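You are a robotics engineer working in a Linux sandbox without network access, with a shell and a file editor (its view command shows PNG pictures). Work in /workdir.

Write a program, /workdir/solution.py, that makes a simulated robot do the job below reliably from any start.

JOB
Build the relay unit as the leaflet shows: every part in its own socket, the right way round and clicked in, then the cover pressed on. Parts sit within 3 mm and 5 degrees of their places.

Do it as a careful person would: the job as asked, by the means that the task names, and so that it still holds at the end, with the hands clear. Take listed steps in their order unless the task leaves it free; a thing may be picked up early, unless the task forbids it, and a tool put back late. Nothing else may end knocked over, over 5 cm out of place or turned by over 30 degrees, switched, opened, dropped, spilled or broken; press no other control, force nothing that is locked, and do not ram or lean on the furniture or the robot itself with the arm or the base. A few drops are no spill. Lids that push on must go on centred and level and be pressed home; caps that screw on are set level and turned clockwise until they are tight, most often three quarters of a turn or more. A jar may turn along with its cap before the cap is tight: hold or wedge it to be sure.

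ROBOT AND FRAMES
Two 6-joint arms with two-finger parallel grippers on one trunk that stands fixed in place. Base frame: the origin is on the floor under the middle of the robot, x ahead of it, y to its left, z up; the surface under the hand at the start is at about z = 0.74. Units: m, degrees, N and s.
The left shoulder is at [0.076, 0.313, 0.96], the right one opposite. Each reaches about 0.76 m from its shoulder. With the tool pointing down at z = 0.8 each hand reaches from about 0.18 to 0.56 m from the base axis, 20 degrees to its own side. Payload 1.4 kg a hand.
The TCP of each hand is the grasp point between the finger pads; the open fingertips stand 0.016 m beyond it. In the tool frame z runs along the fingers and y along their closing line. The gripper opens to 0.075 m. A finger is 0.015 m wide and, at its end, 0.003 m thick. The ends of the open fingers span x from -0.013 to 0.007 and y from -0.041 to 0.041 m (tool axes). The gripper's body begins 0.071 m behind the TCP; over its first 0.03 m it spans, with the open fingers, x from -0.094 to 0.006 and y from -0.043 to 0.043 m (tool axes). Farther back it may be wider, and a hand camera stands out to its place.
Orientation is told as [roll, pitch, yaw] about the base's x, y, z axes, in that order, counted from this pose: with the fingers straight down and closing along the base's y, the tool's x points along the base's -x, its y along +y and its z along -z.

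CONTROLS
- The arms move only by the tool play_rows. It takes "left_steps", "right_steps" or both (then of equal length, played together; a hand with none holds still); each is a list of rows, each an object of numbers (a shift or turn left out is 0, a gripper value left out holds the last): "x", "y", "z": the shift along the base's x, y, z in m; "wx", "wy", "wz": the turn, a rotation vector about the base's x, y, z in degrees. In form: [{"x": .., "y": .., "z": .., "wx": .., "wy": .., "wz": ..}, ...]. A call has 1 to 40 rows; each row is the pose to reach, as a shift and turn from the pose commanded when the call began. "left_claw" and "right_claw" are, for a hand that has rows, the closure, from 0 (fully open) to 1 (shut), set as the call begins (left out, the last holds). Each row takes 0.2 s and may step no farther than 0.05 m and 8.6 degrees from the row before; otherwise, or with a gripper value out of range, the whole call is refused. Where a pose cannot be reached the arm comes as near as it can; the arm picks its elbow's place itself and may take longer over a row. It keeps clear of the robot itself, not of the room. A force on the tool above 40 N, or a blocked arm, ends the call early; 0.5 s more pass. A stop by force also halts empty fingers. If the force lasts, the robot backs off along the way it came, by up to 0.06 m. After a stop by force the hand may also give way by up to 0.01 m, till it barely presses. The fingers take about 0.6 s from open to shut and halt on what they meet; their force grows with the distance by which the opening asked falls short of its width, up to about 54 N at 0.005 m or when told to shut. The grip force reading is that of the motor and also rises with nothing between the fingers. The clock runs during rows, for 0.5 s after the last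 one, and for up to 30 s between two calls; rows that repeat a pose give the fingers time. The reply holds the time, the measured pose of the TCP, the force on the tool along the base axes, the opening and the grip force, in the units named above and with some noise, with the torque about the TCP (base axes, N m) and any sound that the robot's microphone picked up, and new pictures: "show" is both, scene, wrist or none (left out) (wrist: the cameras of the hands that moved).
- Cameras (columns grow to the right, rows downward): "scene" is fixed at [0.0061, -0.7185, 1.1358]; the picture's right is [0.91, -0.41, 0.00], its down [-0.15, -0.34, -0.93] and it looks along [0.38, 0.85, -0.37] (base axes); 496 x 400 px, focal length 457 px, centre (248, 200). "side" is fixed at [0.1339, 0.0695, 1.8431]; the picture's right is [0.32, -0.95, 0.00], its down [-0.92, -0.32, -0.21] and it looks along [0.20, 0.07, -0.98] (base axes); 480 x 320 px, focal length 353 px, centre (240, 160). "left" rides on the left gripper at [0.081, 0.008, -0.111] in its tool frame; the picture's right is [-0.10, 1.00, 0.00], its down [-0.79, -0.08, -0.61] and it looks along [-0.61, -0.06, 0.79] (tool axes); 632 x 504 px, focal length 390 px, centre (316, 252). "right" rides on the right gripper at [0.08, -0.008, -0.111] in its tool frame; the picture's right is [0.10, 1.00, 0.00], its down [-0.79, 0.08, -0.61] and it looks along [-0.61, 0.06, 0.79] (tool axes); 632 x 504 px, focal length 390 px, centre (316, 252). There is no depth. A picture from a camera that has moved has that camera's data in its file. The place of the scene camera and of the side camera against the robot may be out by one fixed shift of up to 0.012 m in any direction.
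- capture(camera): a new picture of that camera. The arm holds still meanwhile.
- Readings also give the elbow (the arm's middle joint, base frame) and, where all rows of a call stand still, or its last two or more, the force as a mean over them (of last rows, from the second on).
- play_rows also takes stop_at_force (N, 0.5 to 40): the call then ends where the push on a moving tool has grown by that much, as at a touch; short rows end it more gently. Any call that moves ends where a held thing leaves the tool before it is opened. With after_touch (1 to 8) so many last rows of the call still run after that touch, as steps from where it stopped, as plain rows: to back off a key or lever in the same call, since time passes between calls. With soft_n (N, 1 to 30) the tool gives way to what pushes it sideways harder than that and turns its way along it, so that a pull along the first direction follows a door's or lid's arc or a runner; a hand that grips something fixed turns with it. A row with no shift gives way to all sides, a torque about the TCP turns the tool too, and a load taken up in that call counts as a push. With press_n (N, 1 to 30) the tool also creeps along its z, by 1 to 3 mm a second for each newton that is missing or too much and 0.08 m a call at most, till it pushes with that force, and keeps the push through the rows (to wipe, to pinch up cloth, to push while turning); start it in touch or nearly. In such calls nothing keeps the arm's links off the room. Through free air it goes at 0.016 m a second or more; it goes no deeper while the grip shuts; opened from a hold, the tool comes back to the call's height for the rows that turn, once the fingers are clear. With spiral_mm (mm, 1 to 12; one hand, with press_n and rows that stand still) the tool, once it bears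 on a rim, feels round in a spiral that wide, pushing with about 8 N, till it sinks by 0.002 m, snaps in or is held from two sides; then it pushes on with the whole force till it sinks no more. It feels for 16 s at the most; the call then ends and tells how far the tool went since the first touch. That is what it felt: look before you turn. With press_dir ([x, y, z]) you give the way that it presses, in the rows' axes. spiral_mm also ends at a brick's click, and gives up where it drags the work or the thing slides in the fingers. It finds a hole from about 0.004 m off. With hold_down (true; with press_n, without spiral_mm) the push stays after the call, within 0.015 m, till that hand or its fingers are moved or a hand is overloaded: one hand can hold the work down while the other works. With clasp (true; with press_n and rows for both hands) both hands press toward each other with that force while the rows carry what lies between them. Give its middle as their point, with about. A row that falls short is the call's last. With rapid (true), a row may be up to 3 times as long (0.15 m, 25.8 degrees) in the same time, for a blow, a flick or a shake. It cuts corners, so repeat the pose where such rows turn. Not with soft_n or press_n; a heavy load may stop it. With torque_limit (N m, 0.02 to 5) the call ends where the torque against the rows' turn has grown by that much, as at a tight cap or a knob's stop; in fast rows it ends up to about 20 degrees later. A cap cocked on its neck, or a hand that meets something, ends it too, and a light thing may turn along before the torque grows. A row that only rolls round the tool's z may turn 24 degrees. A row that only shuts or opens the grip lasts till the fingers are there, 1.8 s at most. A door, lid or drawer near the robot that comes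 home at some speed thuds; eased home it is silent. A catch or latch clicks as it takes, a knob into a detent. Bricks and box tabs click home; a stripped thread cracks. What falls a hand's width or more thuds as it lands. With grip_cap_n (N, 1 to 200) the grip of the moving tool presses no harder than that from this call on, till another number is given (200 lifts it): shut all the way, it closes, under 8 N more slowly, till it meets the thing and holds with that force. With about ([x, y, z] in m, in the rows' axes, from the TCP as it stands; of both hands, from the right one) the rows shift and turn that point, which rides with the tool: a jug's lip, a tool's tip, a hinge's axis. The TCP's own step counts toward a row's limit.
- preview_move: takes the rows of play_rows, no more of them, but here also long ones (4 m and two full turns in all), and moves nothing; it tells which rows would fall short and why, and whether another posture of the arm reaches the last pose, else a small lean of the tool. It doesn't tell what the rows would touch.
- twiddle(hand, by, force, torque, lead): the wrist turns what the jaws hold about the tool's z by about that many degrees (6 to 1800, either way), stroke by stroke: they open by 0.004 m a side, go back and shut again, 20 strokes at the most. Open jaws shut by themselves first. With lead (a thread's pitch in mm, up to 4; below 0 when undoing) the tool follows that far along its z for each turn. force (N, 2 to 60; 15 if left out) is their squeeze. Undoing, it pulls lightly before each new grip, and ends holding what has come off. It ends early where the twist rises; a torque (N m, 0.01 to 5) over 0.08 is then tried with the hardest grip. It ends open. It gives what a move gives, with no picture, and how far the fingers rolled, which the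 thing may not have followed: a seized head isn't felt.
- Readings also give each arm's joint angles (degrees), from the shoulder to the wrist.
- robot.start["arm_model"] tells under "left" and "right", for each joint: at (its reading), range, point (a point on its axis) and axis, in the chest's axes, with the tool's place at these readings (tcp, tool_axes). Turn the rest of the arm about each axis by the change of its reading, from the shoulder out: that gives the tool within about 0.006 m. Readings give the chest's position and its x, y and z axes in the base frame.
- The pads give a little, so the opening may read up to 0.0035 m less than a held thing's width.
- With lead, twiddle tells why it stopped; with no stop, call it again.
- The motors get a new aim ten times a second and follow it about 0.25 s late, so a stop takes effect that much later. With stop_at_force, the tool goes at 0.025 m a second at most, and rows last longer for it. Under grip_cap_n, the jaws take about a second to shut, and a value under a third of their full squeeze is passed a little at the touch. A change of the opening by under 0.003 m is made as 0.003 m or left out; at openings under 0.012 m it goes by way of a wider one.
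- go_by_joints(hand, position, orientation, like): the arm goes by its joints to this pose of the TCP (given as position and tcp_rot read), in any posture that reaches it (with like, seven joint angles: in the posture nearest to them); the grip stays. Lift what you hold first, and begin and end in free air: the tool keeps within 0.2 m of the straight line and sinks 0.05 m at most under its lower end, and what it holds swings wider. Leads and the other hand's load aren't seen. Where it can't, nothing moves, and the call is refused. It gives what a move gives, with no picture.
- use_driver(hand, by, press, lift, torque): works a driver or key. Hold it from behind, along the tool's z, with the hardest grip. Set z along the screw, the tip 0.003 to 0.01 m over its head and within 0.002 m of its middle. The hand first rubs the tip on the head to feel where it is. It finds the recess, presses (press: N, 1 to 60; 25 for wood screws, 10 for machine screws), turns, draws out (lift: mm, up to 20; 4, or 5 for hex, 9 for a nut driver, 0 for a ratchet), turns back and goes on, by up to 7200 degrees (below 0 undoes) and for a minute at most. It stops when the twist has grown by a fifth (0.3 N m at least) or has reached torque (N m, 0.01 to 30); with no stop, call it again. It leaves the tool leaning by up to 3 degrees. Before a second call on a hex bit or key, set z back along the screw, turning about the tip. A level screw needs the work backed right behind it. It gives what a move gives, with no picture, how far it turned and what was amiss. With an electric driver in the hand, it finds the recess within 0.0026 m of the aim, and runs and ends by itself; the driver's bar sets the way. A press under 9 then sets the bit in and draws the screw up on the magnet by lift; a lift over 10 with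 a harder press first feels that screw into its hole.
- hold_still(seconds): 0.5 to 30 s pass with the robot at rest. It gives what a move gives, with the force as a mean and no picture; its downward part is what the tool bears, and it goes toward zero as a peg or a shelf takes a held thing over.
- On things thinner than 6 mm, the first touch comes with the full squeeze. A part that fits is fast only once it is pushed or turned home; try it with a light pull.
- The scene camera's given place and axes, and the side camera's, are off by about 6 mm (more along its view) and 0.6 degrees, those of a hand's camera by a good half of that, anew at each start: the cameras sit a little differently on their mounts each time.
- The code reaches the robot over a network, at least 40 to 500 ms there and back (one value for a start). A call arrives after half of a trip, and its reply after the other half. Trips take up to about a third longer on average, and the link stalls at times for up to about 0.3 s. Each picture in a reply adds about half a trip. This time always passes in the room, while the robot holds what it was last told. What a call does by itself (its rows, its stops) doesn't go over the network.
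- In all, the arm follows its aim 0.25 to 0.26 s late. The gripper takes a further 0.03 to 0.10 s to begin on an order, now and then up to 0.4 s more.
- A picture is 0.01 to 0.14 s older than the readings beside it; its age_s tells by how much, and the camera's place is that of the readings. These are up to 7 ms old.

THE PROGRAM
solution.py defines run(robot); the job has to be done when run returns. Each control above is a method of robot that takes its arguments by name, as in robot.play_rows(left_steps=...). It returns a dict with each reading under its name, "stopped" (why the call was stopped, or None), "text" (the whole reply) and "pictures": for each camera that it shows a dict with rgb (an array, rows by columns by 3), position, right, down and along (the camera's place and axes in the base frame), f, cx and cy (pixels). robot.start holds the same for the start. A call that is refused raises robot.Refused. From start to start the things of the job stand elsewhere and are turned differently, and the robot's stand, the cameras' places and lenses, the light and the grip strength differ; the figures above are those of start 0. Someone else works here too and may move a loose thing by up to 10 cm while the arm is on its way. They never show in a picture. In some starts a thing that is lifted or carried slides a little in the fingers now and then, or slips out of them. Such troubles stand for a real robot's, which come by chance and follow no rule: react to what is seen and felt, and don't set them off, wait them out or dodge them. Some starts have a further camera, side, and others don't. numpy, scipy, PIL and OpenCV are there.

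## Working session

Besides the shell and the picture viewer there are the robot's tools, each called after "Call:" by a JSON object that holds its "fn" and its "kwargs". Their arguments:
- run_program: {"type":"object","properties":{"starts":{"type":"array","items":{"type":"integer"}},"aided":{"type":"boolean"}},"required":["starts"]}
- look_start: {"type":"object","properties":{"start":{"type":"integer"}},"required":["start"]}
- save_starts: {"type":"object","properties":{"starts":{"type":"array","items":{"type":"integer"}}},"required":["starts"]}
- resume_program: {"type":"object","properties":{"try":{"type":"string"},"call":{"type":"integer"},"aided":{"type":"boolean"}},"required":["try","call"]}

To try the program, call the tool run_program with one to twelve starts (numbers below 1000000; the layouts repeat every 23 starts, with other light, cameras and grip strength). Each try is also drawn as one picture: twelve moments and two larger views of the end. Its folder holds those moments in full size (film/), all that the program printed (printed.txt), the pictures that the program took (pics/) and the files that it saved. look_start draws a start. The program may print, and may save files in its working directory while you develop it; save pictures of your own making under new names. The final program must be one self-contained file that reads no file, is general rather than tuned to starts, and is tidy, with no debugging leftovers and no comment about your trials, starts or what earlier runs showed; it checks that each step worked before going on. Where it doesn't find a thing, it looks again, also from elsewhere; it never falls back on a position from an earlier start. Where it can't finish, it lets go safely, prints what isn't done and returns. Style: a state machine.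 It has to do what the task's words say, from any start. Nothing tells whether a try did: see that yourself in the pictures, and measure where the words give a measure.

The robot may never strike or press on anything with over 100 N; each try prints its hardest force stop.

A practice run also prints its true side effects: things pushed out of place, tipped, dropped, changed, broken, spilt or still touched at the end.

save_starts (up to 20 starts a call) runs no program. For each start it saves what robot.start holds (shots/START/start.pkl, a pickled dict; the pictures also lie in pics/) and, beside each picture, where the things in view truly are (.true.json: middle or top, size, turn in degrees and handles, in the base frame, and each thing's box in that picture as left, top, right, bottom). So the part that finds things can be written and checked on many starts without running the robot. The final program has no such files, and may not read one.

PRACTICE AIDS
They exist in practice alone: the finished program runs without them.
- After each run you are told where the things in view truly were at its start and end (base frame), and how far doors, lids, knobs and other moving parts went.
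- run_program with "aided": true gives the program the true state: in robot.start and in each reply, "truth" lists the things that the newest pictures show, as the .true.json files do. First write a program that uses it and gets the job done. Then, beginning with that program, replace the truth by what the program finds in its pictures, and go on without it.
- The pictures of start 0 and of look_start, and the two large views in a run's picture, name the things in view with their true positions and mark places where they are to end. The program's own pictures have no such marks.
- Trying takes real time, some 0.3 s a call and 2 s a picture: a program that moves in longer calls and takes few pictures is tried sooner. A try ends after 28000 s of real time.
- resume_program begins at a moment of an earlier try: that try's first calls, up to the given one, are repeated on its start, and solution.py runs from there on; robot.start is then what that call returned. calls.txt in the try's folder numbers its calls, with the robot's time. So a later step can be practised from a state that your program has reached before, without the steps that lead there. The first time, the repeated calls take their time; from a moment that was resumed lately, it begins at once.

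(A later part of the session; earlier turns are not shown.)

```bash
cd /workdir; cat > dev/sl.sh <<'E'
#!/bin/bash
# sl.sh RUN from to [grep -v pattern]
awk -v a=$2 -v b=$3 '/^\[[0-9]+\]/{n=substr($1,2)+0} n>=a&&n<b' /workdir/runs/$1/log.txt | grep -v "${4:-zzzz}" | sed 's/  */ /g; s/\[ /[/g' | cut -c1-${5:-130}
E
chmod +x dev/sl.sh; dev/sl.sh 027_start1 1111 1210 "thing nest\|close in" | awk '/held/{c++; if(c>7&&c%5) next} {print}'; grep -A3 -i "force stop\|moving parts\|went" runs/027_start1/printed.txt | head
```

```text
[1111] 1031s choose radio module
[1111] 1031s inspect cover
 thing cover 0.92 [-1.1 0.7 1.1 0.7 0.5 -0.4]
[1113] 1032s pick cover
 plan right insert 1.94 tilt 0.00 grasp 0.62 45.60 0.00
 thing cover 0.85 [-0.2 -2.3 1.1 -1.6 0.2 0.4]
 thing cover 0.84 [-0.1 -0.2 0.4 -0.1 0.1 -0.1]
 thing cover 0.84 [0.1 -0.2 -0.1 -0.1 -0.2 -0. ]
 down [-0.2 -0.4 0.1] 0.00
 gripped 44.80 of 45.60 off [0.4 0. -0.1 0.1 0.1 -0.1]
[1123] 1037s hold cover
 held 0.81 [-0.1 -0.1 -0.5 0.4 0. -0.2]
 plan right insert 1.13
[1124] 1038s insert cover
 held 0.80 [0.4 -0.2 -0.3 -0.6 0.6 -0.1]
 held 0.79 [0.3 -0.1 -0. -0.3 -0.1 -0.1]
 held 0.76 [-0.1 0.1 -0.1 0.2 -0.1 0. ]
 held 0.75 [0.1 0.1 -0.3 0.4 -0.8 -0. ]
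 lowered [-1.8 -1.8 5.6 -0.3 0.7 0. ] [2.4 2.2 1.5] 14
 touched [-1.8 -1.8 5.6 -0.3 0.7 0. ] 1.86
 held 0.77 [-0.3 -0.1 0.2 -0.4 0.6 0. ]
 held 0.77 [0.2 0. 0.1 0.1 0.3 0. ]
 held 0.77 [0.2 0.2 -0.7 0.6 -1.8 -0.1]
 lowered [-2.4 -1.3 4.5 -0.3 2.1 -0.2] [0.1 0.4 0.9] 14
 touched [-2.4 -1.3 4.5 -0.3 2.1 -0.2] 2.50
 lowered [-1.5 -1.7 5. 0. 1.2 -0.1] [1.4 0.8 1.2] 14
 touched [-1.5 -1.7 5. 0. 1.2 -0.1] 1.74
 held 0.77 [-0.5 -0.2 0.2 -0.7 0.8 0. ]
 lowered [-2.9 -1.4 4.5 0. 1.4 -0.1] [-0.3 0.2 0.3] 14
 touched [-2.9 -1.4 4.5 0. 1.4 -0.1] 2.96
 held 0.77 [0.1 -0. -0. -0.1 -0. -0. ]
 lowered [-0.9 -1.2 5.8 1. 0.1 -0.4] [3.4 2.3 1.8] 14
 touched [-0.9 -1.2 5.8 1. 0.1 -0.4] 1.57
TROUBLE 1170 insert the cover did not find its seat
[1170] 1076s recover cover
[1172] 1078s hold cover
 held 0.81 [0. 0.1 0.4 0.1 0. 0.2]
 plan right insert 1.50
[1173] 1079s insert cover
 held 0.78 [-0.1 -0.4 -0.9 -0.5 1.1 -0.4]
 lowered [-1.6 -0.9 5.5 0.5 0.5 -0.2] [-2.8 -2.3 -0.4] 14
 touched [-1.6 -0.9 5.5 0.5 0.5 -0.2] 1.66
 held 0.79 [-0.1 0.2 0.5 0.4 -0.7 0.3]
 lowered [-1.6 -1. 4.6 0.2 0.7 -0.2] [-1.1 -1.7 3.3] 14
 touched [-1.6 -1. 4.6 0.2 0.7 -0.2] 1.69
 lowered [-1.5 -0.9 4.4 0.6 1. -0.3] [-1.7 -1.9 1.1] 14
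[1201] 1104s push cover
 leant 9 2.17 [-4.8 -5.6 7.1] 14 ['stops so far: 1, the hardest at 40 N']
 leant 17 -0.41 [2.4 2.6 14.9] 15 ['heard: snap', 'stops so far: 1, the hardest at 40 N']
 held 0.79 [-0.1 0. -0. -0. 0.1 0. ]
 pushed [1.4 0.4 2. -0.7 -0.7 179.9]
 thing cover 0.68 [-2.4 -1. 2. -0.9 -0.4 0.3]
 seated [3.7 1.1 4.3 0.1 2.1 -179.8]
[1208] 1110s choose cover
[1208] 1110s finish 
```

```bash
cd /workdir; python dev/tr.py 027_start1 1125 1128 1211 1208 z=480 m=45 c=2
```

```text
(no output)
```

View /workdir/view/a.png

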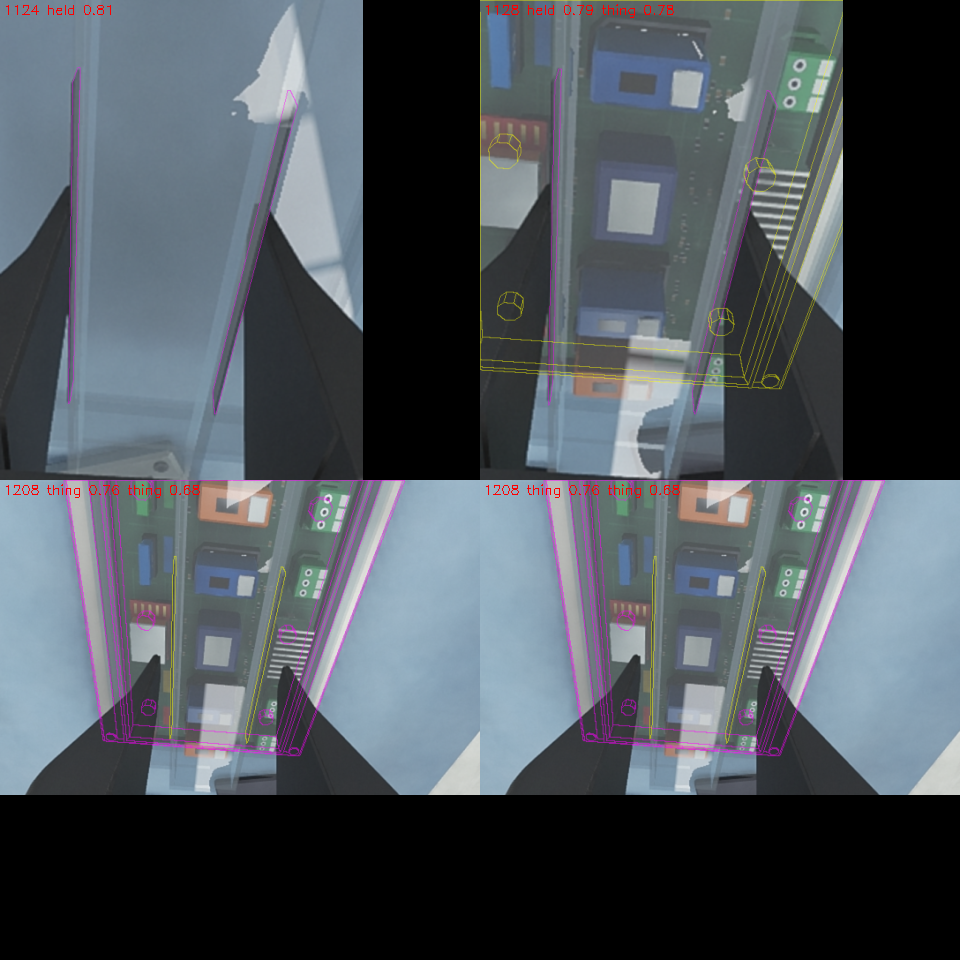

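```bash
cd /workdir; wc -l src/*.py; cat src/m_job.py
```

```text
   114 src/a_base.py
   151 src/b_shape.py
   238 src/c_models.py
   267 src/d_fit.py
   151 src/e_arm.py
   132 src/f_bench.py
   178 src/g_parts.py
   299 src/h_scene.py
   192 src/i_reach.py
   312 src/j_plan.py
   152 src/k_rig.py
   144 src/l_hand.py
   352 src/m_job.py
  2682 total
from l_hand import *

# ----------------------------------------------------------------------------- the job

BOARD_SEAT, COVER_SEAT = shift(z=23.8), shift(z=22.0)
# Direction from the shoulder, reach, height over the bench and outward lean of the hand for each survey picture.
SURVEY = [(25, 260, 220, 0), (-5, 260, 220, 0), (-45, 260, 220, 0), (-30, 420, 190, 8), (-5, 420, 190, 8),
          (15, 420, 190, 8), (10, 260, 220, 0)]


class Step:
    """One line of the leaflet: a kind of thing and its seat, in the frame of the nest or of the board."""

    def __init__(self, kind, place):
        self.kind, self.place = kind, place
        self.thing, self.tries, self.drags, self.given_up = None, 0, 0, False


def leaflet_steps():
    return ([Step(BOARD, BOARD_SEAT)]
            + [Step(RELAYS[colour], shift(x, 0, 1.7)) for colour, x in zip(RELAY_COLOURS, COLUMNS)]
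            + [Step(FUSES[colour], shift(x, 39)) for colour, x in zip(FUSE_COLOURS, COLUMNS)]
            + [Step(BLOCK, shift(x, -42.05)) for x in COLUMNS]
            + [Step(SINK, shift(0, -41)), Step(RADIO, shift(0, 39)), Step(COVER, COVER_SEAT)])


class Job:
    """A state machine: each state is a method that returns the next one."""

    def __init__(self, robot):
        self.scene = Scene()
        self.rig = Hands(robot, self.scene)
        self.arms = self.rig.arms
        self.steps = leaflet_steps()
        self.step = self.thing = self.plan = self.origin = None
        self.last_seen = {}

    # ---- helpers

    @property
    def base(self):
        """The thing that takes the present step's part."""
        return self.steps[0].thing if self.step.kind.small else self.scene.fixtures["nest"]

    @property
    def seat(self):
        return self.base.pose @ self.step.place

    @property
    def holder(self):
        return next((arm for arm in self.arms.values() if arm.held), None)

    def misfit(self, thing):
        """How far a thing's foot is beside its seat at the worst corner, and how high over it."""
        corners = np.array([(x, y, 0) for x in (-1, 1) for y in (-1, 1)]) * (thing.kind.shape.high - thing.kind.shape.low) / 2
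        misses = [carry(inverse(self.seat @ twin) @ thing.pose, corners) - corners for twin in thing.kind.twins]
        return min((np.abs(miss[:, :2]).max(), miss[:, 2].mean()) for miss in misses)

    def candidates(self):
        return [thing for thing in self.scene.things if thing.kind is self.step.kind and not thing.seated]

    def planner(self, thing, care=1.0):
        return Planner(self.scene, self.arms, thing, self.seat, care)

    # ---- states

    def survey(self):
        views = []
        for arm in (self.arms["right"], self.arms["left"]):
            self.rig.set_opening(arm, 0)
            for azimuth, reach, height, tilt in SURVEY:
                foot = shift(*shoulder(arm.name)[:2], TABLE + height) @ spin(2, azimuth * SIDE[arm.name])
                self.rig.travel(arm, foot @ shift(reach) @ spin(1, 180 - tilt))
                views.append(self.rig.look(arm))
        if not all(self.scene.find_nest(views, name) for name in SIDE):
            raise Trouble("the nest was not found")
        self.scene.find_fixtures(views)
        self.scene.find_board(views)
        self.scene.find_cover(views)
        for radius, view in itertools.product((250, 450), sorted(views, key=lambda view: view.pose[2, 3])):
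            self.scene.find_parts(view, view.pose[:3, 3], radius, False)
        return self.choose

    def choose(self):
        self.step = next((step for step in self.steps if not step.thing and not step.given_up), None)
        if self.step is None or self.steps[0].given_up:
            return self.finish
        things = self.candidates()
        if not things:
            return self.search

        def effort(thing):
            planner = self.planner(thing)
            return planner.plan(planner.picks(thing.pose)).cost

        self.thing = min(things, key=effort) if len(things) > 1 else things[0]
        return self.inspect

    def inspect(self):
        """Look at the chosen thing from near by, until it is clear how it lies."""
        thing, scene = self.thing, self.scene
        self.last_seen[thing.kind] = thing.middle
        view = self.rig.view_of(thing.middle, 170 if thing.kind.small else 280)
        scene.things.remove(thing)
        if not thing.kind.small:
            self.rig.fit_thing(thing, view, 4, 3)
            scene.rest(thing, view)
            scene.things.append(thing)
            return self.pick
        scene.find_parts(view, thing.middle, 25, True)
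        found = [part for part in scene.things if np.linalg.norm(part.middle - thing.middle) < 25 and part.kind is thing.kind]
        scene.refresh(view)
        if not found:
            return self.choose
        self.thing = part = min(found, key=lambda part: np.linalg.norm(part.middle - thing.middle))
        eyes = [view.pose[:3, 3]]
        trace("first", view, part.kind.shape, part.pose, part.lead, part.guesses[0].quality)  # dev
        say("first", part.lead, part.guesses[0].quality, part.pose[2, :3], part.middle)  # dev
        while len(eyes) < 4 and (part.lead < 200 or part.guesses[0].quality < 0.8):
            view = self.rig.view_of(part.middle, 170, eyes)
            eyes.append(view.pose[:3, 3])
            scene.review(part, view)
            trace("review", view, part.kind.shape, part.pose, part.lead, part.guesses[0].quality)  # dev
            say("review", part.lead, part.guesses[0].quality, part.pose[2, :3])  # dev
        return self.pick if part.plausible and part.kind is thing.kind else self.choose

    def pick(self):
        thing, rig, planner = self.thing, self.rig, self.planner(self.thing)
        plan, twist, lying = planner.plan(planner.picks(thing.pose)), np.eye(4), None
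        if thing.kind.small and plan.cost > 12:
            rough = planner.rough_pick(thing.pose)
            if rough.cost + 10 < plan.cost:
                plan, twist, lying = rough, inverse(thing.pose) @ rough.pose, thing.pose
        if not plan.arm:
            return self.drag
        arm, grasp = plan.arm, plan.grasp
        goal = thing.pose @ twist @ grasp.pose
        back = way_out(goal)
        say("plan", arm.name, plan.state, plan.cost, "tilt", 180 - slant(goal), "grasp", grasp.cost, grasp.width, apart(twist, np.eye(4))[1])  # dev

        def locate():
            view = rig.look(arm)
            rig.fit_thing(thing, view, (2, 2, 1), (1.5, 1.5, 3))
            self.scene.rest(thing, view)
            return thing.pose @ twist @ grasp.pose

        rig.set_opening(arm, planner.pick_costs(arm, thing.pose @ twist, grasp[None], lying)[1][0])
        height = 14 if thing.kind.small else 24
        rig.travel(arm, moved(goal, (height + 16) * back))
        goal = rig.close_in(arm, locate(), locate, back, height, 1.0)
        low = gripper_points(goal[None], arm.opening)[0, :, 2].min() - carry(thing.pose, thing.kind.skin)[:, 2].min()
        touch_down = 2.5 * (low < 1.5)
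        rig.line(arm, shift(z=-touch_down) @ goal, 3, 0.0 if touch_down else 0.8)
        for _ in range(2):
            say("down", carry(arm.tool, TIP) - carry(goal, TIP), touch_down)  # dev
            if touch_down or np.linalg.norm(carry(arm.tool, TIP) - carry(goal, TIP)) < 1.6:
                break
            rig.approach(arm, goal, back)
        self.origin = thing.pose = thing.pose @ twist
        rig.take(arm, thing, grasp)
        rig.line(arm, moved(arm.tool, 30 * back), 7)
        return self.hold

    def drag(self):
        """Pull a part that can't be taken where it lies to a better place, under the shut fingertips."""
        thing, rig = self.thing, self.rig
        plan = self.planner(thing).drag(thing.pose) if thing.kind.small else None
        if plan is None:
            raise Trouble(f"there is no way to take the {thing.kind.name}")
        arm, goal, pull = plan
        grip = inverse(thing.pose) @ goal
        say("drag", arm.name, "tilt", 180 - slant(goal), pull, arm.angles(goal))  # dev

        def locate():
            view = rig.look(arm)
            rig.fit_thing(thing, view, (2, 2, 1), (1.5, 1.5, 3))
            self.scene.rest(thing, view)
            return moved(goal, (thing.pose @ grip)[:3, 3] - goal[:3, 3])

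        rig.set_opening(arm, 0)
        rig.travel(arm, moved(goal, 25 * UP - 0.3 * pull))
        start = locate()
        for _ in range(2):
            rig.line(arm, moved(start, 8 * UP), 4, 0.8)
        start = moved(start, -12 * UP)
        rig.follow(arm, between(arm.tool, start, 4) + between(start, moved(start, pull), 8), 0.0)
        say("dragged", arm.force, carry(arm.tool, TIP) - carry(goal, TIP))  # dev
        thing.pose = moved(thing.pose, (carry(arm.tool, TIP) - carry(goal, TIP)) * (1, 1, 0))
        rig.line(arm, moved(arm.tool, 35 * UP), 7)
        self.step.drags += 1
        return self.inspect

    def hold(self):
        """See how the thing sits in the fingers, and decide what to do with it."""
        arm = self.holder
        self.rig.fit_held(arm, self.rig.look(arm), 2.0, 6.0)
        self.plan = self.planner(self.thing, 0.2).plan([(arm, arm.grasp[None], np.zeros(1))])
        say("plan", arm.name, self.plan.state, self.plan.cost)  # dev
        if not self.plan.arm:
            return self.put_aside
        return {"insert": self.insert, "hand over": self.hand_over, "set down": self.set_down}[self.plan.state]

    def hand_over(self):
        thing, rig, plan = self.thing, self.rig, self.plan
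        giver, taker, offset = plan.arm, rig.other(plan.arm), np.eye(4)

        def locate():
            nonlocal offset
            offset = rig.fit_meeting(giver, taker, offset)
            thing.pose = inverse(offset) @ thing.pose
            return thing.pose @ plan.taker.pose

        rig.travel(giver, plan.pose @ giver.grasp.pose)
        goal = thing.pose @ plan.taker.pose
        back = -goal[:3, 2]
        rig.set_opening(taker, plan.taker.opened(9))
        rig.travel(taker, moved(goal, 50 * back))
        goal = locate()
        for height, tolerance in ((22, 1.0), (0, 1.0)):
            goal = rig.close_in(taker, goal, locate, back, height, tolerance)
        rig.take(taker, thing, plan.taker)
        rig.let_go(giver, 8)
        rig.line(giver, giver.tool @ shift(z=-50), 8)
        rig.travel(giver, giver.home)
        return self.hold

    def set_down(self):
        rig, plan, arm = self.rig, self.plan, self.plan.arm
        back = way_out(plan.pose @ arm.grasp.pose)
        rig.travel(arm, moved(plan.pose @ arm.grasp.pose, 30 * UP))
        rig.fit_held(arm, rig.look(arm), 1.0, 3.0)
        rig.approach(arm, moved(plan.pose @ arm.grasp.pose, 10 * UP), UP)
        rig.line(arm, moved(plan.pose @ arm.grasp.pose, -3 * UP), 3, 0.0)
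        rig.let_go(arm, 14)
        rig.line(arm, moved(arm.tool, 35 * back), 7)
        return self.inspect

    def insert(self):
        """Lower the held thing onto its seat, until it stands in the middle of it."""
        thing, rig, arm, kind = self.thing, self.rig, self.plan.arm, self.thing.kind
        twin, share, view = inverse(self.seat) @ self.plan.pose, 0.35, None

        def locate():
            nonlocal view
            view = rig.look(arm)
            rig.fit_held(arm, view, 0.7, 2.0, share)
            rig.fit_thing(self.base, view, 2.0, 0.5)
            return self.seat @ twin @ arm.grasp.pose

        rig.travel(arm, moved(self.seat @ twin @ arm.grasp.pose, (kind.depth + 22) * UP))
        goal = locate()
        for attempt in range(5):
            goal = rig.close_in(arm, goal, locate, UP, kind.depth + 6, 0.6)
            rig.line(arm, moved(goal, -2 * UP), 3, 0.0)
            locate()
            beside, height = self.misfit(thing)
            sunk = kind.depth - height
            say("lowered", step_to(self.seat @ twin, thing.pose) / STEP_UNITS, arm.force, rig.clicks)  # dev
            if sunk > 3.5 and beside < 2.2:
                return self.push
            if kind.small and sunk <= 3.5:
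                ray = unit(thing.pose[:3, 3] - view.pose[:3, 3])
                rig.held_at(arm, view, moved(thing.pose, max(sunk - 0.4, -3) / ray[2] * ray))
                share = 0.0
            say("touched", step_to(self.seat @ twin, thing.pose) / STEP_UNITS, self.misfit(thing)[0])  # dev
            if self.misfit(thing)[0] < 0.9 + 0.15 * attempt:
                return self.push
            goal = self.seat @ twin @ arm.grasp.pose
        raise Trouble(f"the {kind.name} did not find its seat")

    def push(self):
        thing, rig, arm = self.thing, self.rig, self.plan.arm
        clicks = rig.clicks
        for newtons in (9, 17, 23, 29) if thing.kind is not BOARD else (9,):
            rig.lean(arm, thing.pose[:3, 3], newtons)
            say("leant", newtons, self.misfit(thing)[1], arm.force, rig.clicks, rig.robot.extra())  # dev
            if rig.clicks > clicks:
                break
        rig.lean(arm, thing.pose[:3, 3], 0)
        view = rig.look(arm)
        rig.fit_held(arm, view, 1.5, 4.0, 0.0)
        rig.fit_thing(self.base, view, 2.0, 0.5)
        say("pushed", step_to(self.seat, thing.pose) / STEP_UNITS)  # dev
        if rig.clicks == clicks and (thing.kind.small or max(self.misfit(thing)) > 3):
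            raise Trouble(f"the {thing.kind.name} did not go in")
        rig.let_go(arm, 6)
        rig.line(arm, moved(arm.tool, 30 * UP), 7)
        view = rig.look(arm)
        rig.fit_thing(self.base, view, 2.0, 0.5)
        rig.fit_thing(thing, view, 2.0, 2.0)
        say("seated", step_to(self.seat, thing.pose) / STEP_UNITS)  # dev
        thing.seated, self.step.thing = True, thing
        return self.choose

    def search(self):
        """Look for the present step's thing, first where it was last."""
        kind, scene = self.step.kind, self.scene
        spots = [np.array((x, y, TABLE)) for x in range(270, 700, 140) for y in range(-480, 601, 180) if scene.on_mat((x, y)) > 0]
        last = self.last_seen.get(kind, scene.fixtures["nest"].middle) * (1, 1, 0) + TABLE * UP
        views = []
        for spot in [last, last] + sorted(spots, key=lambda spot: np.linalg.norm(spot - last)):
            views.append(self.rig.view_of(spot, 250 if kind.small else 330, [view.pose[:3, 3] for view in views[-1:]]))
            scene.refresh(views[-1])
            if not kind.small:
                (scene.find_board if kind is BOARD else scene.find_cover)(views[-3:])
            if self.candidates():
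                return self.choose
        raise Trouble(f"no {kind.name} is in sight")

    def recover(self):
        """Get the hands clear after a trouble, and go on from what they hold."""
        rig = self.rig
        if self.step is None:  # dev
            return None  # dev
        self.step.tries += 1
        for arm in self.arms.values():
            if arm.held and arm.opening < 0.6:
                self.last_seen[arm.held.kind] = arm.held.middle
                self.scene.things.remove(arm.held)
                arm.held = None
            if not arm.held and arm.shut and arm.opening > 0.6:
                rig.set_opening(arm, min(OPEN, arm.opening + 10))
            if arm.tool[2, 3] < TABLE + 90:
                rig.lean(arm, arm.tool[:3, 3], 0)
                rig.line(arm, moved(arm.tool, 35 * UP), 7)
        if self.holder:
            return self.hold if self.step.tries % 3 else self.put_aside
        if self.step.tries > 5:
            self.step.given_up = True
        return self.choose

    def put_aside(self):
        """Lay the held thing down: a part on a free spot, however it sits in the fingers, a big thing where it was."""
        rig, thing, arm = self.rig, self.thing, self.holder
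        if not thing.kind.small:
            self.plan = Plan(0, arm, arm.grasp, "set down", self.origin)
            return self.set_down
        spot = min(self.planner(thing).free_spots(), key=lambda spot: np.linalg.norm(spot - shoulder(arm.name)))
        x, y, _ = spot - shoulder(arm.name)
        goal = shift(*spot) @ spin(2, math.degrees(math.atan2(y, x))) @ spin(1, 180) @ shift(*-TIP)
        rig.travel(arm, moved(goal, 55 * UP))
        rig.line(arm, moved(goal, -6 * UP), 5, 0.0)
        rig.let_go(arm, 20)
        rig.line(arm, moved(arm.tool, 45 * UP), 7)
        self.last_seen[thing.kind] = spot
        self.scene.things.remove(thing)
        return self.choose

    def finish(self):
        for arm in self.arms.values():
            self.rig.travel(arm, arm.home)
        print("Not done:", ", ".join(step.kind.name for step in self.steps if not step.thing) or "nothing")
```

```bash
cd /workdir; cat src/l_hand.py src/k_rig.py
```

```text
from k_rig import *

# ----------------------------------------------------------------------------- working by sight


def squared(kind, grip, pose):
    """The tool's pose in a thing's frame, turned and shifted so that the pads lie on the faces of a grip."""
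    axis, solid = kind.grips[grip]
    touch = carry(pose, (0, 0, 10))
    closing = np.eye(3)[axis] * np.sign(pose[axis, 1])
    centred = np.where(np.arange(3) == axis, (solid.low + solid.high) / 2, touch)
    fingers = unit(pose[:3, 2] - closing * (pose[:3, 2] @ closing))
    return frame(np.c_[np.cross(closing, fingers), closing, fingers], centred - 10 * fingers)


def single_grasp(kind, grip, pose):
    return Grasps(kind, pose[None], np.array([grip]))[0]


def grip_trust(grasp, mm, degrees):
    """Information matrix of a held thing's pose: it can only slide and turn between the pads."""
    to_touch = step_map(grasp.pose @ shift(z=10))
    return to_touch.T @ stiffness((mm, 0.15, mm), (0.4, degrees, 0.4)) @ to_touch


def ray_doubt(pose, point, eye, across, along, degrees):
    """Covariance of a pose of which a point is known better across a camera's ray than along it."""
    ray, back = unit(carry(pose, point) - eye) @ pose[:3, :3], step_map(shift(*-point))
    doubt = np.linalg.inv(stiffness(across, degrees))
    doubt[:3, :3] += along ** 2 * np.outer(ray, ray)
    return back @ doubt @ back.T


def best_fit(fits, enough):
    """The first fit that is good enough, else the best."""
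    best = None
    for fit in fits:
        if best is None or fit.quality > best.quality + 0.03:
            best = fit
        if best.quality > enough:
            break
    return best


class Hands(Rig):
    """Takes, follows and releases things with the help of the hands' cameras."""

    def close_in(self, arm, goal, locate, back, height, tolerance):
        """Bring the tool to a height behind a pose, which locate finds anew each time; return that pose."""
        for attempt in range(6):
            self.approach(arm, moved(goal, height * back), back)
            goal = locate()
            miss = carry(goal, TIP) + height * back - carry(arm.tool, TIP)
            say("close in", height, miss, np.linalg.norm(np.cross(miss, back)), apart(goal, arm.tool)[1])  # dev
            worst = max(np.linalg.norm(np.cross(miss, back)), abs(miss @ back) / 3, apart(goal, arm.tool)[1] / 2)
            if worst < tolerance * (1 + 0.2 * attempt):
                break
        return goal

    def take(self, arm, thing, grasp):
        """Shut the fingers on a thing that lies between them."""
        pose = inverse(thing.pose) @ arm.tool
        self.set_opening(arm, 0)
        say("gripped", arm.opening, "of", grasp.width, "off", step_to(grasp.pose, pose) / STEP_UNITS)  # dev
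        if not max(grasp.width - 4.5, 0.6) < arm.opening < grasp.width + 3:
            raise Trouble(f"the fingers did not close on the {thing.kind.name} as they should")
        arm.held, arm.grasp = thing, single_grasp(grasp.kind, grasp.grip, squared(grasp.kind, grasp.grip, pose))
        thing.in_hand = True

    def let_go(self, arm, by):
        self.set_opening(arm, arm.grasp.opened(by))
        arm.held.in_hand, arm.held = self.other(arm).held is arm.held, None

    @staticmethod
    def held_at(arm, view, pose):
        arm.grasp, arm.held.pose = single_grasp(arm.held.kind, arm.grasp.grip, inverse(pose) @ view.tool), pose

    def fit_held(self, arm, view, mm, degrees, share=0.35):
        """Find the held thing between the fingers; unless it has slid, its distance counts only by a share."""
        kind, grasp = arm.held.kind, arm.grasp
        if arm.opening < max(grasp.width - 4.5, 0.6):
            raise Trouble(f"the {kind.name} has left the fingers")
        square = single_grasp(kind, grasp.grip, squared(kind, grasp.grip, grasp.pose))
        prior, trust = view.tool @ inverse(square.pose), grip_trust(square, mm, degrees)
        starts = (view.tool @ shift(x, 0, z + 10) @ spin(1, angle) @ shift(z=-10) @ inverse(grasp.pose)
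                  for angle, x, z in itertools.product((0, -12, 12), (0, -4, 4), (0, -4, 4)))
        best = best_fit((fit_pose(kind.shape, start, [view], (8, 4, 2), prior, trust / 4 if number else trust)
                         for number, start in enumerate(starts)), 0.72)
        trace("held", view, kind.shape, best.pose, best.quality)  # dev
        say("held", best.quality, step_to(grasp.pose, inverse(best.pose) @ view.tool) / STEP_UNITS)  # dev
        if best.quality < 0.38:
            raise Trouble(f"the {kind.name} in the hand could not be made out")
        middle = carry(best.pose, kind.shape.middle)
        ray, change = unit(middle - view.pose[:3, 3]), middle - carry(prior, kind.shape.middle)
        if kind.small and np.linalg.norm(np.cross(change, ray)) < max(0.8, mm):
            best.pose = moved(best.pose, (share - 1) * (change @ ray) * ray)
        self.held_at(arm, view, best.pose)

    def fit_thing(self, thing, view, mm, degrees, good=0.7):
        """Find a thing that stands still near its known pose."""
        trust = np.linalg.inv(about_middle(thing.kind, thing.pose, mm, degrees))
        others = [(other.kind.shape, other.pose) for other in self.scene.everything([thing])
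                  if other.kind is not LEAFLET and np.linalg.norm(other.middle - thing.middle) < thing.kind.radius + 30]
        best = best_fit((fit_pose(thing.kind.shape, thing.pose, [view], reaches, thing.pose, trust, others, len(reaches) - 2)
                         for reaches in ((6, 3, 2), (18, 9, 4, 2))), good)
        trace("thing", view, thing.kind.shape, best.pose, best.quality)  # dev
        say("thing", thing.kind.name, best.quality, step_to(thing.pose, best.pose) / STEP_UNITS)  # dev
        if best.quality < good - 0.15:
            raise Trouble(f"the {thing.kind.name} is not where it was")
        thing.pose = best.pose

    def fit_meeting(self, giver, taker, offset):
        """Find an offered thing and each hand's fingers in the two hands' pictures.

        offset carries the taker's poses into the giver's frame; it is returned anew.
        """
        own, theirs, thing = self.look(giver), self.look(taker), giver.held
        shapes = {arm: fingers_shape(round(2 * arm.opening) / 2) for arm in (giver, taker)} | {thing: thing.kind.shape}
        poses = {giver: own.tool, taker: offset @ theirs.tool, thing: own.tool @ inverse(giver.grasp.pose)}
        info = np.zeros((12, 12))
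        info[:6, :6], info[6:, 6:] = grip_trust(giver.grasp, 2.0, 3.0), stiffness(3.0, 0.7)
        for view, target in ((theirs, giver), (own, taker), (own, thing), (theirs, thing)):
            theirs.pose, pose = poses[taker] @ inverse(taker.mount), poses[target]
            rows = np.c_[np.eye(6) * (target is thing), np.eye(6) * (target is taker)]
            rows[:, 6:] -= step_map(inverse(poses[taker]) @ pose) * (view is theirs)
            point, along, degrees = (thing.kind.shape.middle, 2.5, 1.0) if target is thing else (TIP, 6.0, 2.0)
            noise = ray_doubt(pose, point, view.pose[:3, 3], 0.25, along, degrees)
            trust = np.linalg.inv(rows @ np.linalg.inv(info) @ rows.T + noise / 4)
            others = [(shapes[key], poses[key]) for key in poses if key not in (target, self.arms[view.hand])]
            ray = unit(pose[:3, 3] - (own if view is theirs else theirs).pose[:3, 3])
            fit = best_fit((fit_pose(shapes[target], moved(pose, mm * ray), [view], (6, 3, 2) if target is thing else (12, 6, 3, 2),
                                     pose, trust, others) for mm in (0, -2.5, 2.5)), 0.78)
            trace("meet", view, shapes[target], fit.pose, fit.quality)  # dev
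            say("meet", view.hand[0], target is thing, fit.count, fit.quality, (carry(fit.pose, point) - carry(pose, point)) @ view.pose[:3, :3])  # dev
            if fit.quality > (0.45 if target is thing else 0.6):
                weight = np.linalg.inv(4 * np.linalg.inv(fit.info + stiffness(50, 30)) + noise)
                info += rows.T @ weight @ rows
                change = np.linalg.solve(info, rows.T @ weight @ step_to(pose, fit.pose))
                poses[thing], poses[taker] = nudge(poses[thing], change[:6]), nudge(poses[taker], change[6:])
            elif view is own and target is thing:
                self.fit_held(giver, own, 2.0, 6.0)
                poses[thing] = thing.pose
        self.held_at(giver, own, poses[thing])
        return poses[taker] @ inverse(theirs.tool)
from j_plan import *

# ----------------------------------------------------------------------------- the robot's controls

STRAY_THINGS = box(3000, 3000, TABLE - 200, TABLE + 32)


class Trouble(Exception):
    """A move or a check did not go as it should."""


def camera_pose(picture):
    along = unit(picture["along"])
    right = unit(np.cross(picture["down"], along))
    return frame(np.c_[right, np.cross(along, right), along], 1000 * np.array(picture["position"]))


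def between(start, goal, mm, degrees=4.0):
    """Poses along the straight line to a goal, so far apart at most."""
    count = math.ceil(max(*np.divide(apart(start, goal), (mm, degrees)), 1))
    return [blend(start, goal, (i + 1) / count) for i in range(count)]


class Rig:
    """Moves the arms to true poses and takes pictures."""

    def __init__(self, robot, scene):
        self.robot, self.scene = robot, scene
        self.arms = {name: Arm(name, scene.calibration) for name in SIDE}
        self.clicks = 0
        self.note(robot.start)
        for arm in self.arms.values():
            arm.aim = arm.reading
            self.find_mount(arm, robot.start["pictures"][arm.name])

    def other(self, arm):
        return self.arms[OTHER[arm.name]]

    def note(self, reply):
        for name, arm in self.arms.items():
            roll, pitch, yaw = reply[name + "_tcp_rot"]
            turned = spin(2, yaw) @ spin(1, pitch) @ spin(0, roll) @ spin(1, 180)
            arm.reading = shift(*1000 * np.array(reply[name + "_position"])) @ turned
            arm.opening = 1000 * reply[name + "_opening"]
            arm.force = np.array(reply[name + "_contact_force"])
            if arm.held:
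                arm.held.pose = arm.tool @ inverse(arm.grasp.pose)

    @staticmethod
    def find_mount(arm, picture):
        """Find where the camera truly sits, from its view of the open fingers."""
        nominal = inverse(camera_pose(picture)) @ arm.reading
        view = View(picture, np.eye(4))
        view.blockers = [(PALM, nominal)]
        fits = [fit_pose(fingers_shape(OPEN), nominal @ shift(x, y), [view], (14, 7, 3, 2), nominal, stiffness(3, 0.3), blind=0)
                for x, y in itertools.product((-3, 0, 3), repeat=2)]
        arm.mount = max(fits, key=lambda fit: fit.quality).pose

    def look(self, arm):
        picture = self.robot.capture(camera=arm.name)["pictures"][arm.name]
        view = View(picture, None)
        view.hand, view.mount, view.joints = arm.name, arm.mount, joints_for(arm.name, arm.reading)
        view.blockers = [(fingers_shape(round(2 * arm.opening) / 2), arm.mount), (PALM, arm.mount)]
        self.scene.place_views([view])
        view.number = self.robot.n  # dev
        if balance(view):
            arm.gain = view.gain
        view.gain = arm.gain
        return view

    def play(self, arm, aims, **options):
        """Play rows through poses, given as readings; return why they ended early, if they did."""
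        rows = []
        for aim in sum((between(a, b, 48, 8.3) for a, b in zip([arm.aim, *aims], aims)), []):
            step = np.r_[(aim[:3, 3] - arm.aim[:3, 3]) / 1000, np.degrees(turn_of(aim[:3, :3] @ arm.aim[:3, :3].T))]
            rows.append(dict(zip(("x", "y", "z", "wx", "wy", "wz"), step.tolist())))
        try:
            reply = self.robot.play_rows(**{arm.name + "_steps": rows}, **options)
        except self.robot.Refused as refusal:
            raise Trouble(f"a move was refused: {refusal}") from refusal
        self.note(reply)
        self.clicks += any(sound in reply["text"] for sound in ("snap", "click"))
        stopped = reply["stopped"] or ("out of reach" if "out of reach" in reply["text"] else None)
        arm.aim = arm.reading if stopped else aims[-1]
        return stopped

    def follow(self, arm, poses, learn=0.6):
        """Move through true poses; a share of what the arm falls short by is made up for in the next move."""
        aims = [self.scene.calibration.reading_for(arm.name, pose) for pose in poses]
        aims.append(aims[-1])
        for first in range(0, len(aims), 24):
            stopped = self.play(arm, aims[first:first + 24])
            if stopped:
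                raise Trouble(f"the {arm.name} arm was stopped: {stopped}")
        arm.aim = blend(arm.aim, arm.reading, learn)

    def line(self, arm, goal, mm=12.0, learn=0.6):
        """Move straight to a pose, by so many mm a row."""
        self.follow(arm, between(arm.tool, goal, mm), learn)

    def approach(self, arm, goal, back):
        """Come to a pose slowly from behind it, so that the joints' friction leaves the same error each time."""
        behind = moved(goal, 14 * back)
        self.follow(arm, between(arm.tool, behind, 12) + between(behind, goal, 3), 0.8)

    def lean(self, arm, point, newtons):
        """Push down at a point where the hand bears on something: the joints are springs, so aim beyond it."""
        joints = joints_for(arm.name, arm.reading)
        levers = (step_map(shift(*carry(inverse(arm.tool), point))) @ jacobian(links(arm.name, joints)))[:3] / 1000
        bend = np.degrees(np.degrees(-newtons * arm.tool[2, :3] @ levers) / JOINT_STIFFNESS)
        goal = joints + bend * min(1, 90 / (apart(arm.reading, links(arm.name, joints + bend)[-1])[0] + 1e-9))
        start = joints_for(arm.name, arm.aim)
        distance, degrees = apart(arm.aim, links(arm.name, goal)[-1])
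        count = math.ceil(max(distance / 12, degrees / 2.5, 2))
        shares = np.minimum(1, np.arange(1, count + 3) / count)[:, None]
        return self.play(arm, list(links(arm.name, start + shares * (goal - start))[-1]))

    def set_opening(self, arm, opening):
        arm.shut = opening == 0
        self.play(arm, [arm.aim], **{arm.name + "_claw": float(1 - opening / OPEN)})

    def solids(self, arm):
        return FURNITURE + self.scene.solids([arm.held])

    def travel(self, arm, goal):
        """Go to a pose through free air; the other arm makes way if it has nothing in hand."""
        other, solids = self.other(arm), self.solids(arm)
        if not other.held and apart(other.tool, other.home)[0] > 30 and not np.allclose(goal, arm.home):
            self.travel(other, other.home)
        start = arm.tool
        raised = [shift(z=height) @ pose for height in (40, 90) for pose in (start, goal)]
        middle = shift(270, SIDE[arm.name] * 180, TABLE + 200) @ spin(2, SIDE[arm.name] * -30) @ spin(1, 180)
        detours = ([], raised[:2], raised[2:], [middle], [arm.home], [raised[0], arm.home, raised[1]])
        for (wanted, things), stops in itertools.product(((22, [STRAY_THINGS]), (10, [STRAY_THINGS]), (3, [])), detours):
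            poses = [start, *stops, goal]
            ways = (arm.way(a, b, solids + things, other, wanted) for a, b in zip(poses, poses[1:]))
            legs = list(itertools.takewhile(bool, ways))
            if len(legs) > len(stops):
                return self.follow(arm, sum(legs, []))
        raise Trouble(f"the {arm.name} arm found no free way")

    def view_of(self, point, distance, earlier=()):
        """Look at a point with the free hand that sees it best."""
        options = []
        for arm in self.arms.values():
            if not arm.held:
                poses, costs = arm.viewpoints(point, distance, self.solids(arm), earlier)
                options += [(costs[i], arm.name, poses[i]) for i in np.argsort(costs)[:3] if np.isfinite(costs[i])]
        for _, name, pose in sorted(options, key=lambda option: option[0]):
            self.travel(self.arms[name], pose)
            return self.look(self.arms[name])
        raise Trouble("no hand can see the spot")
```

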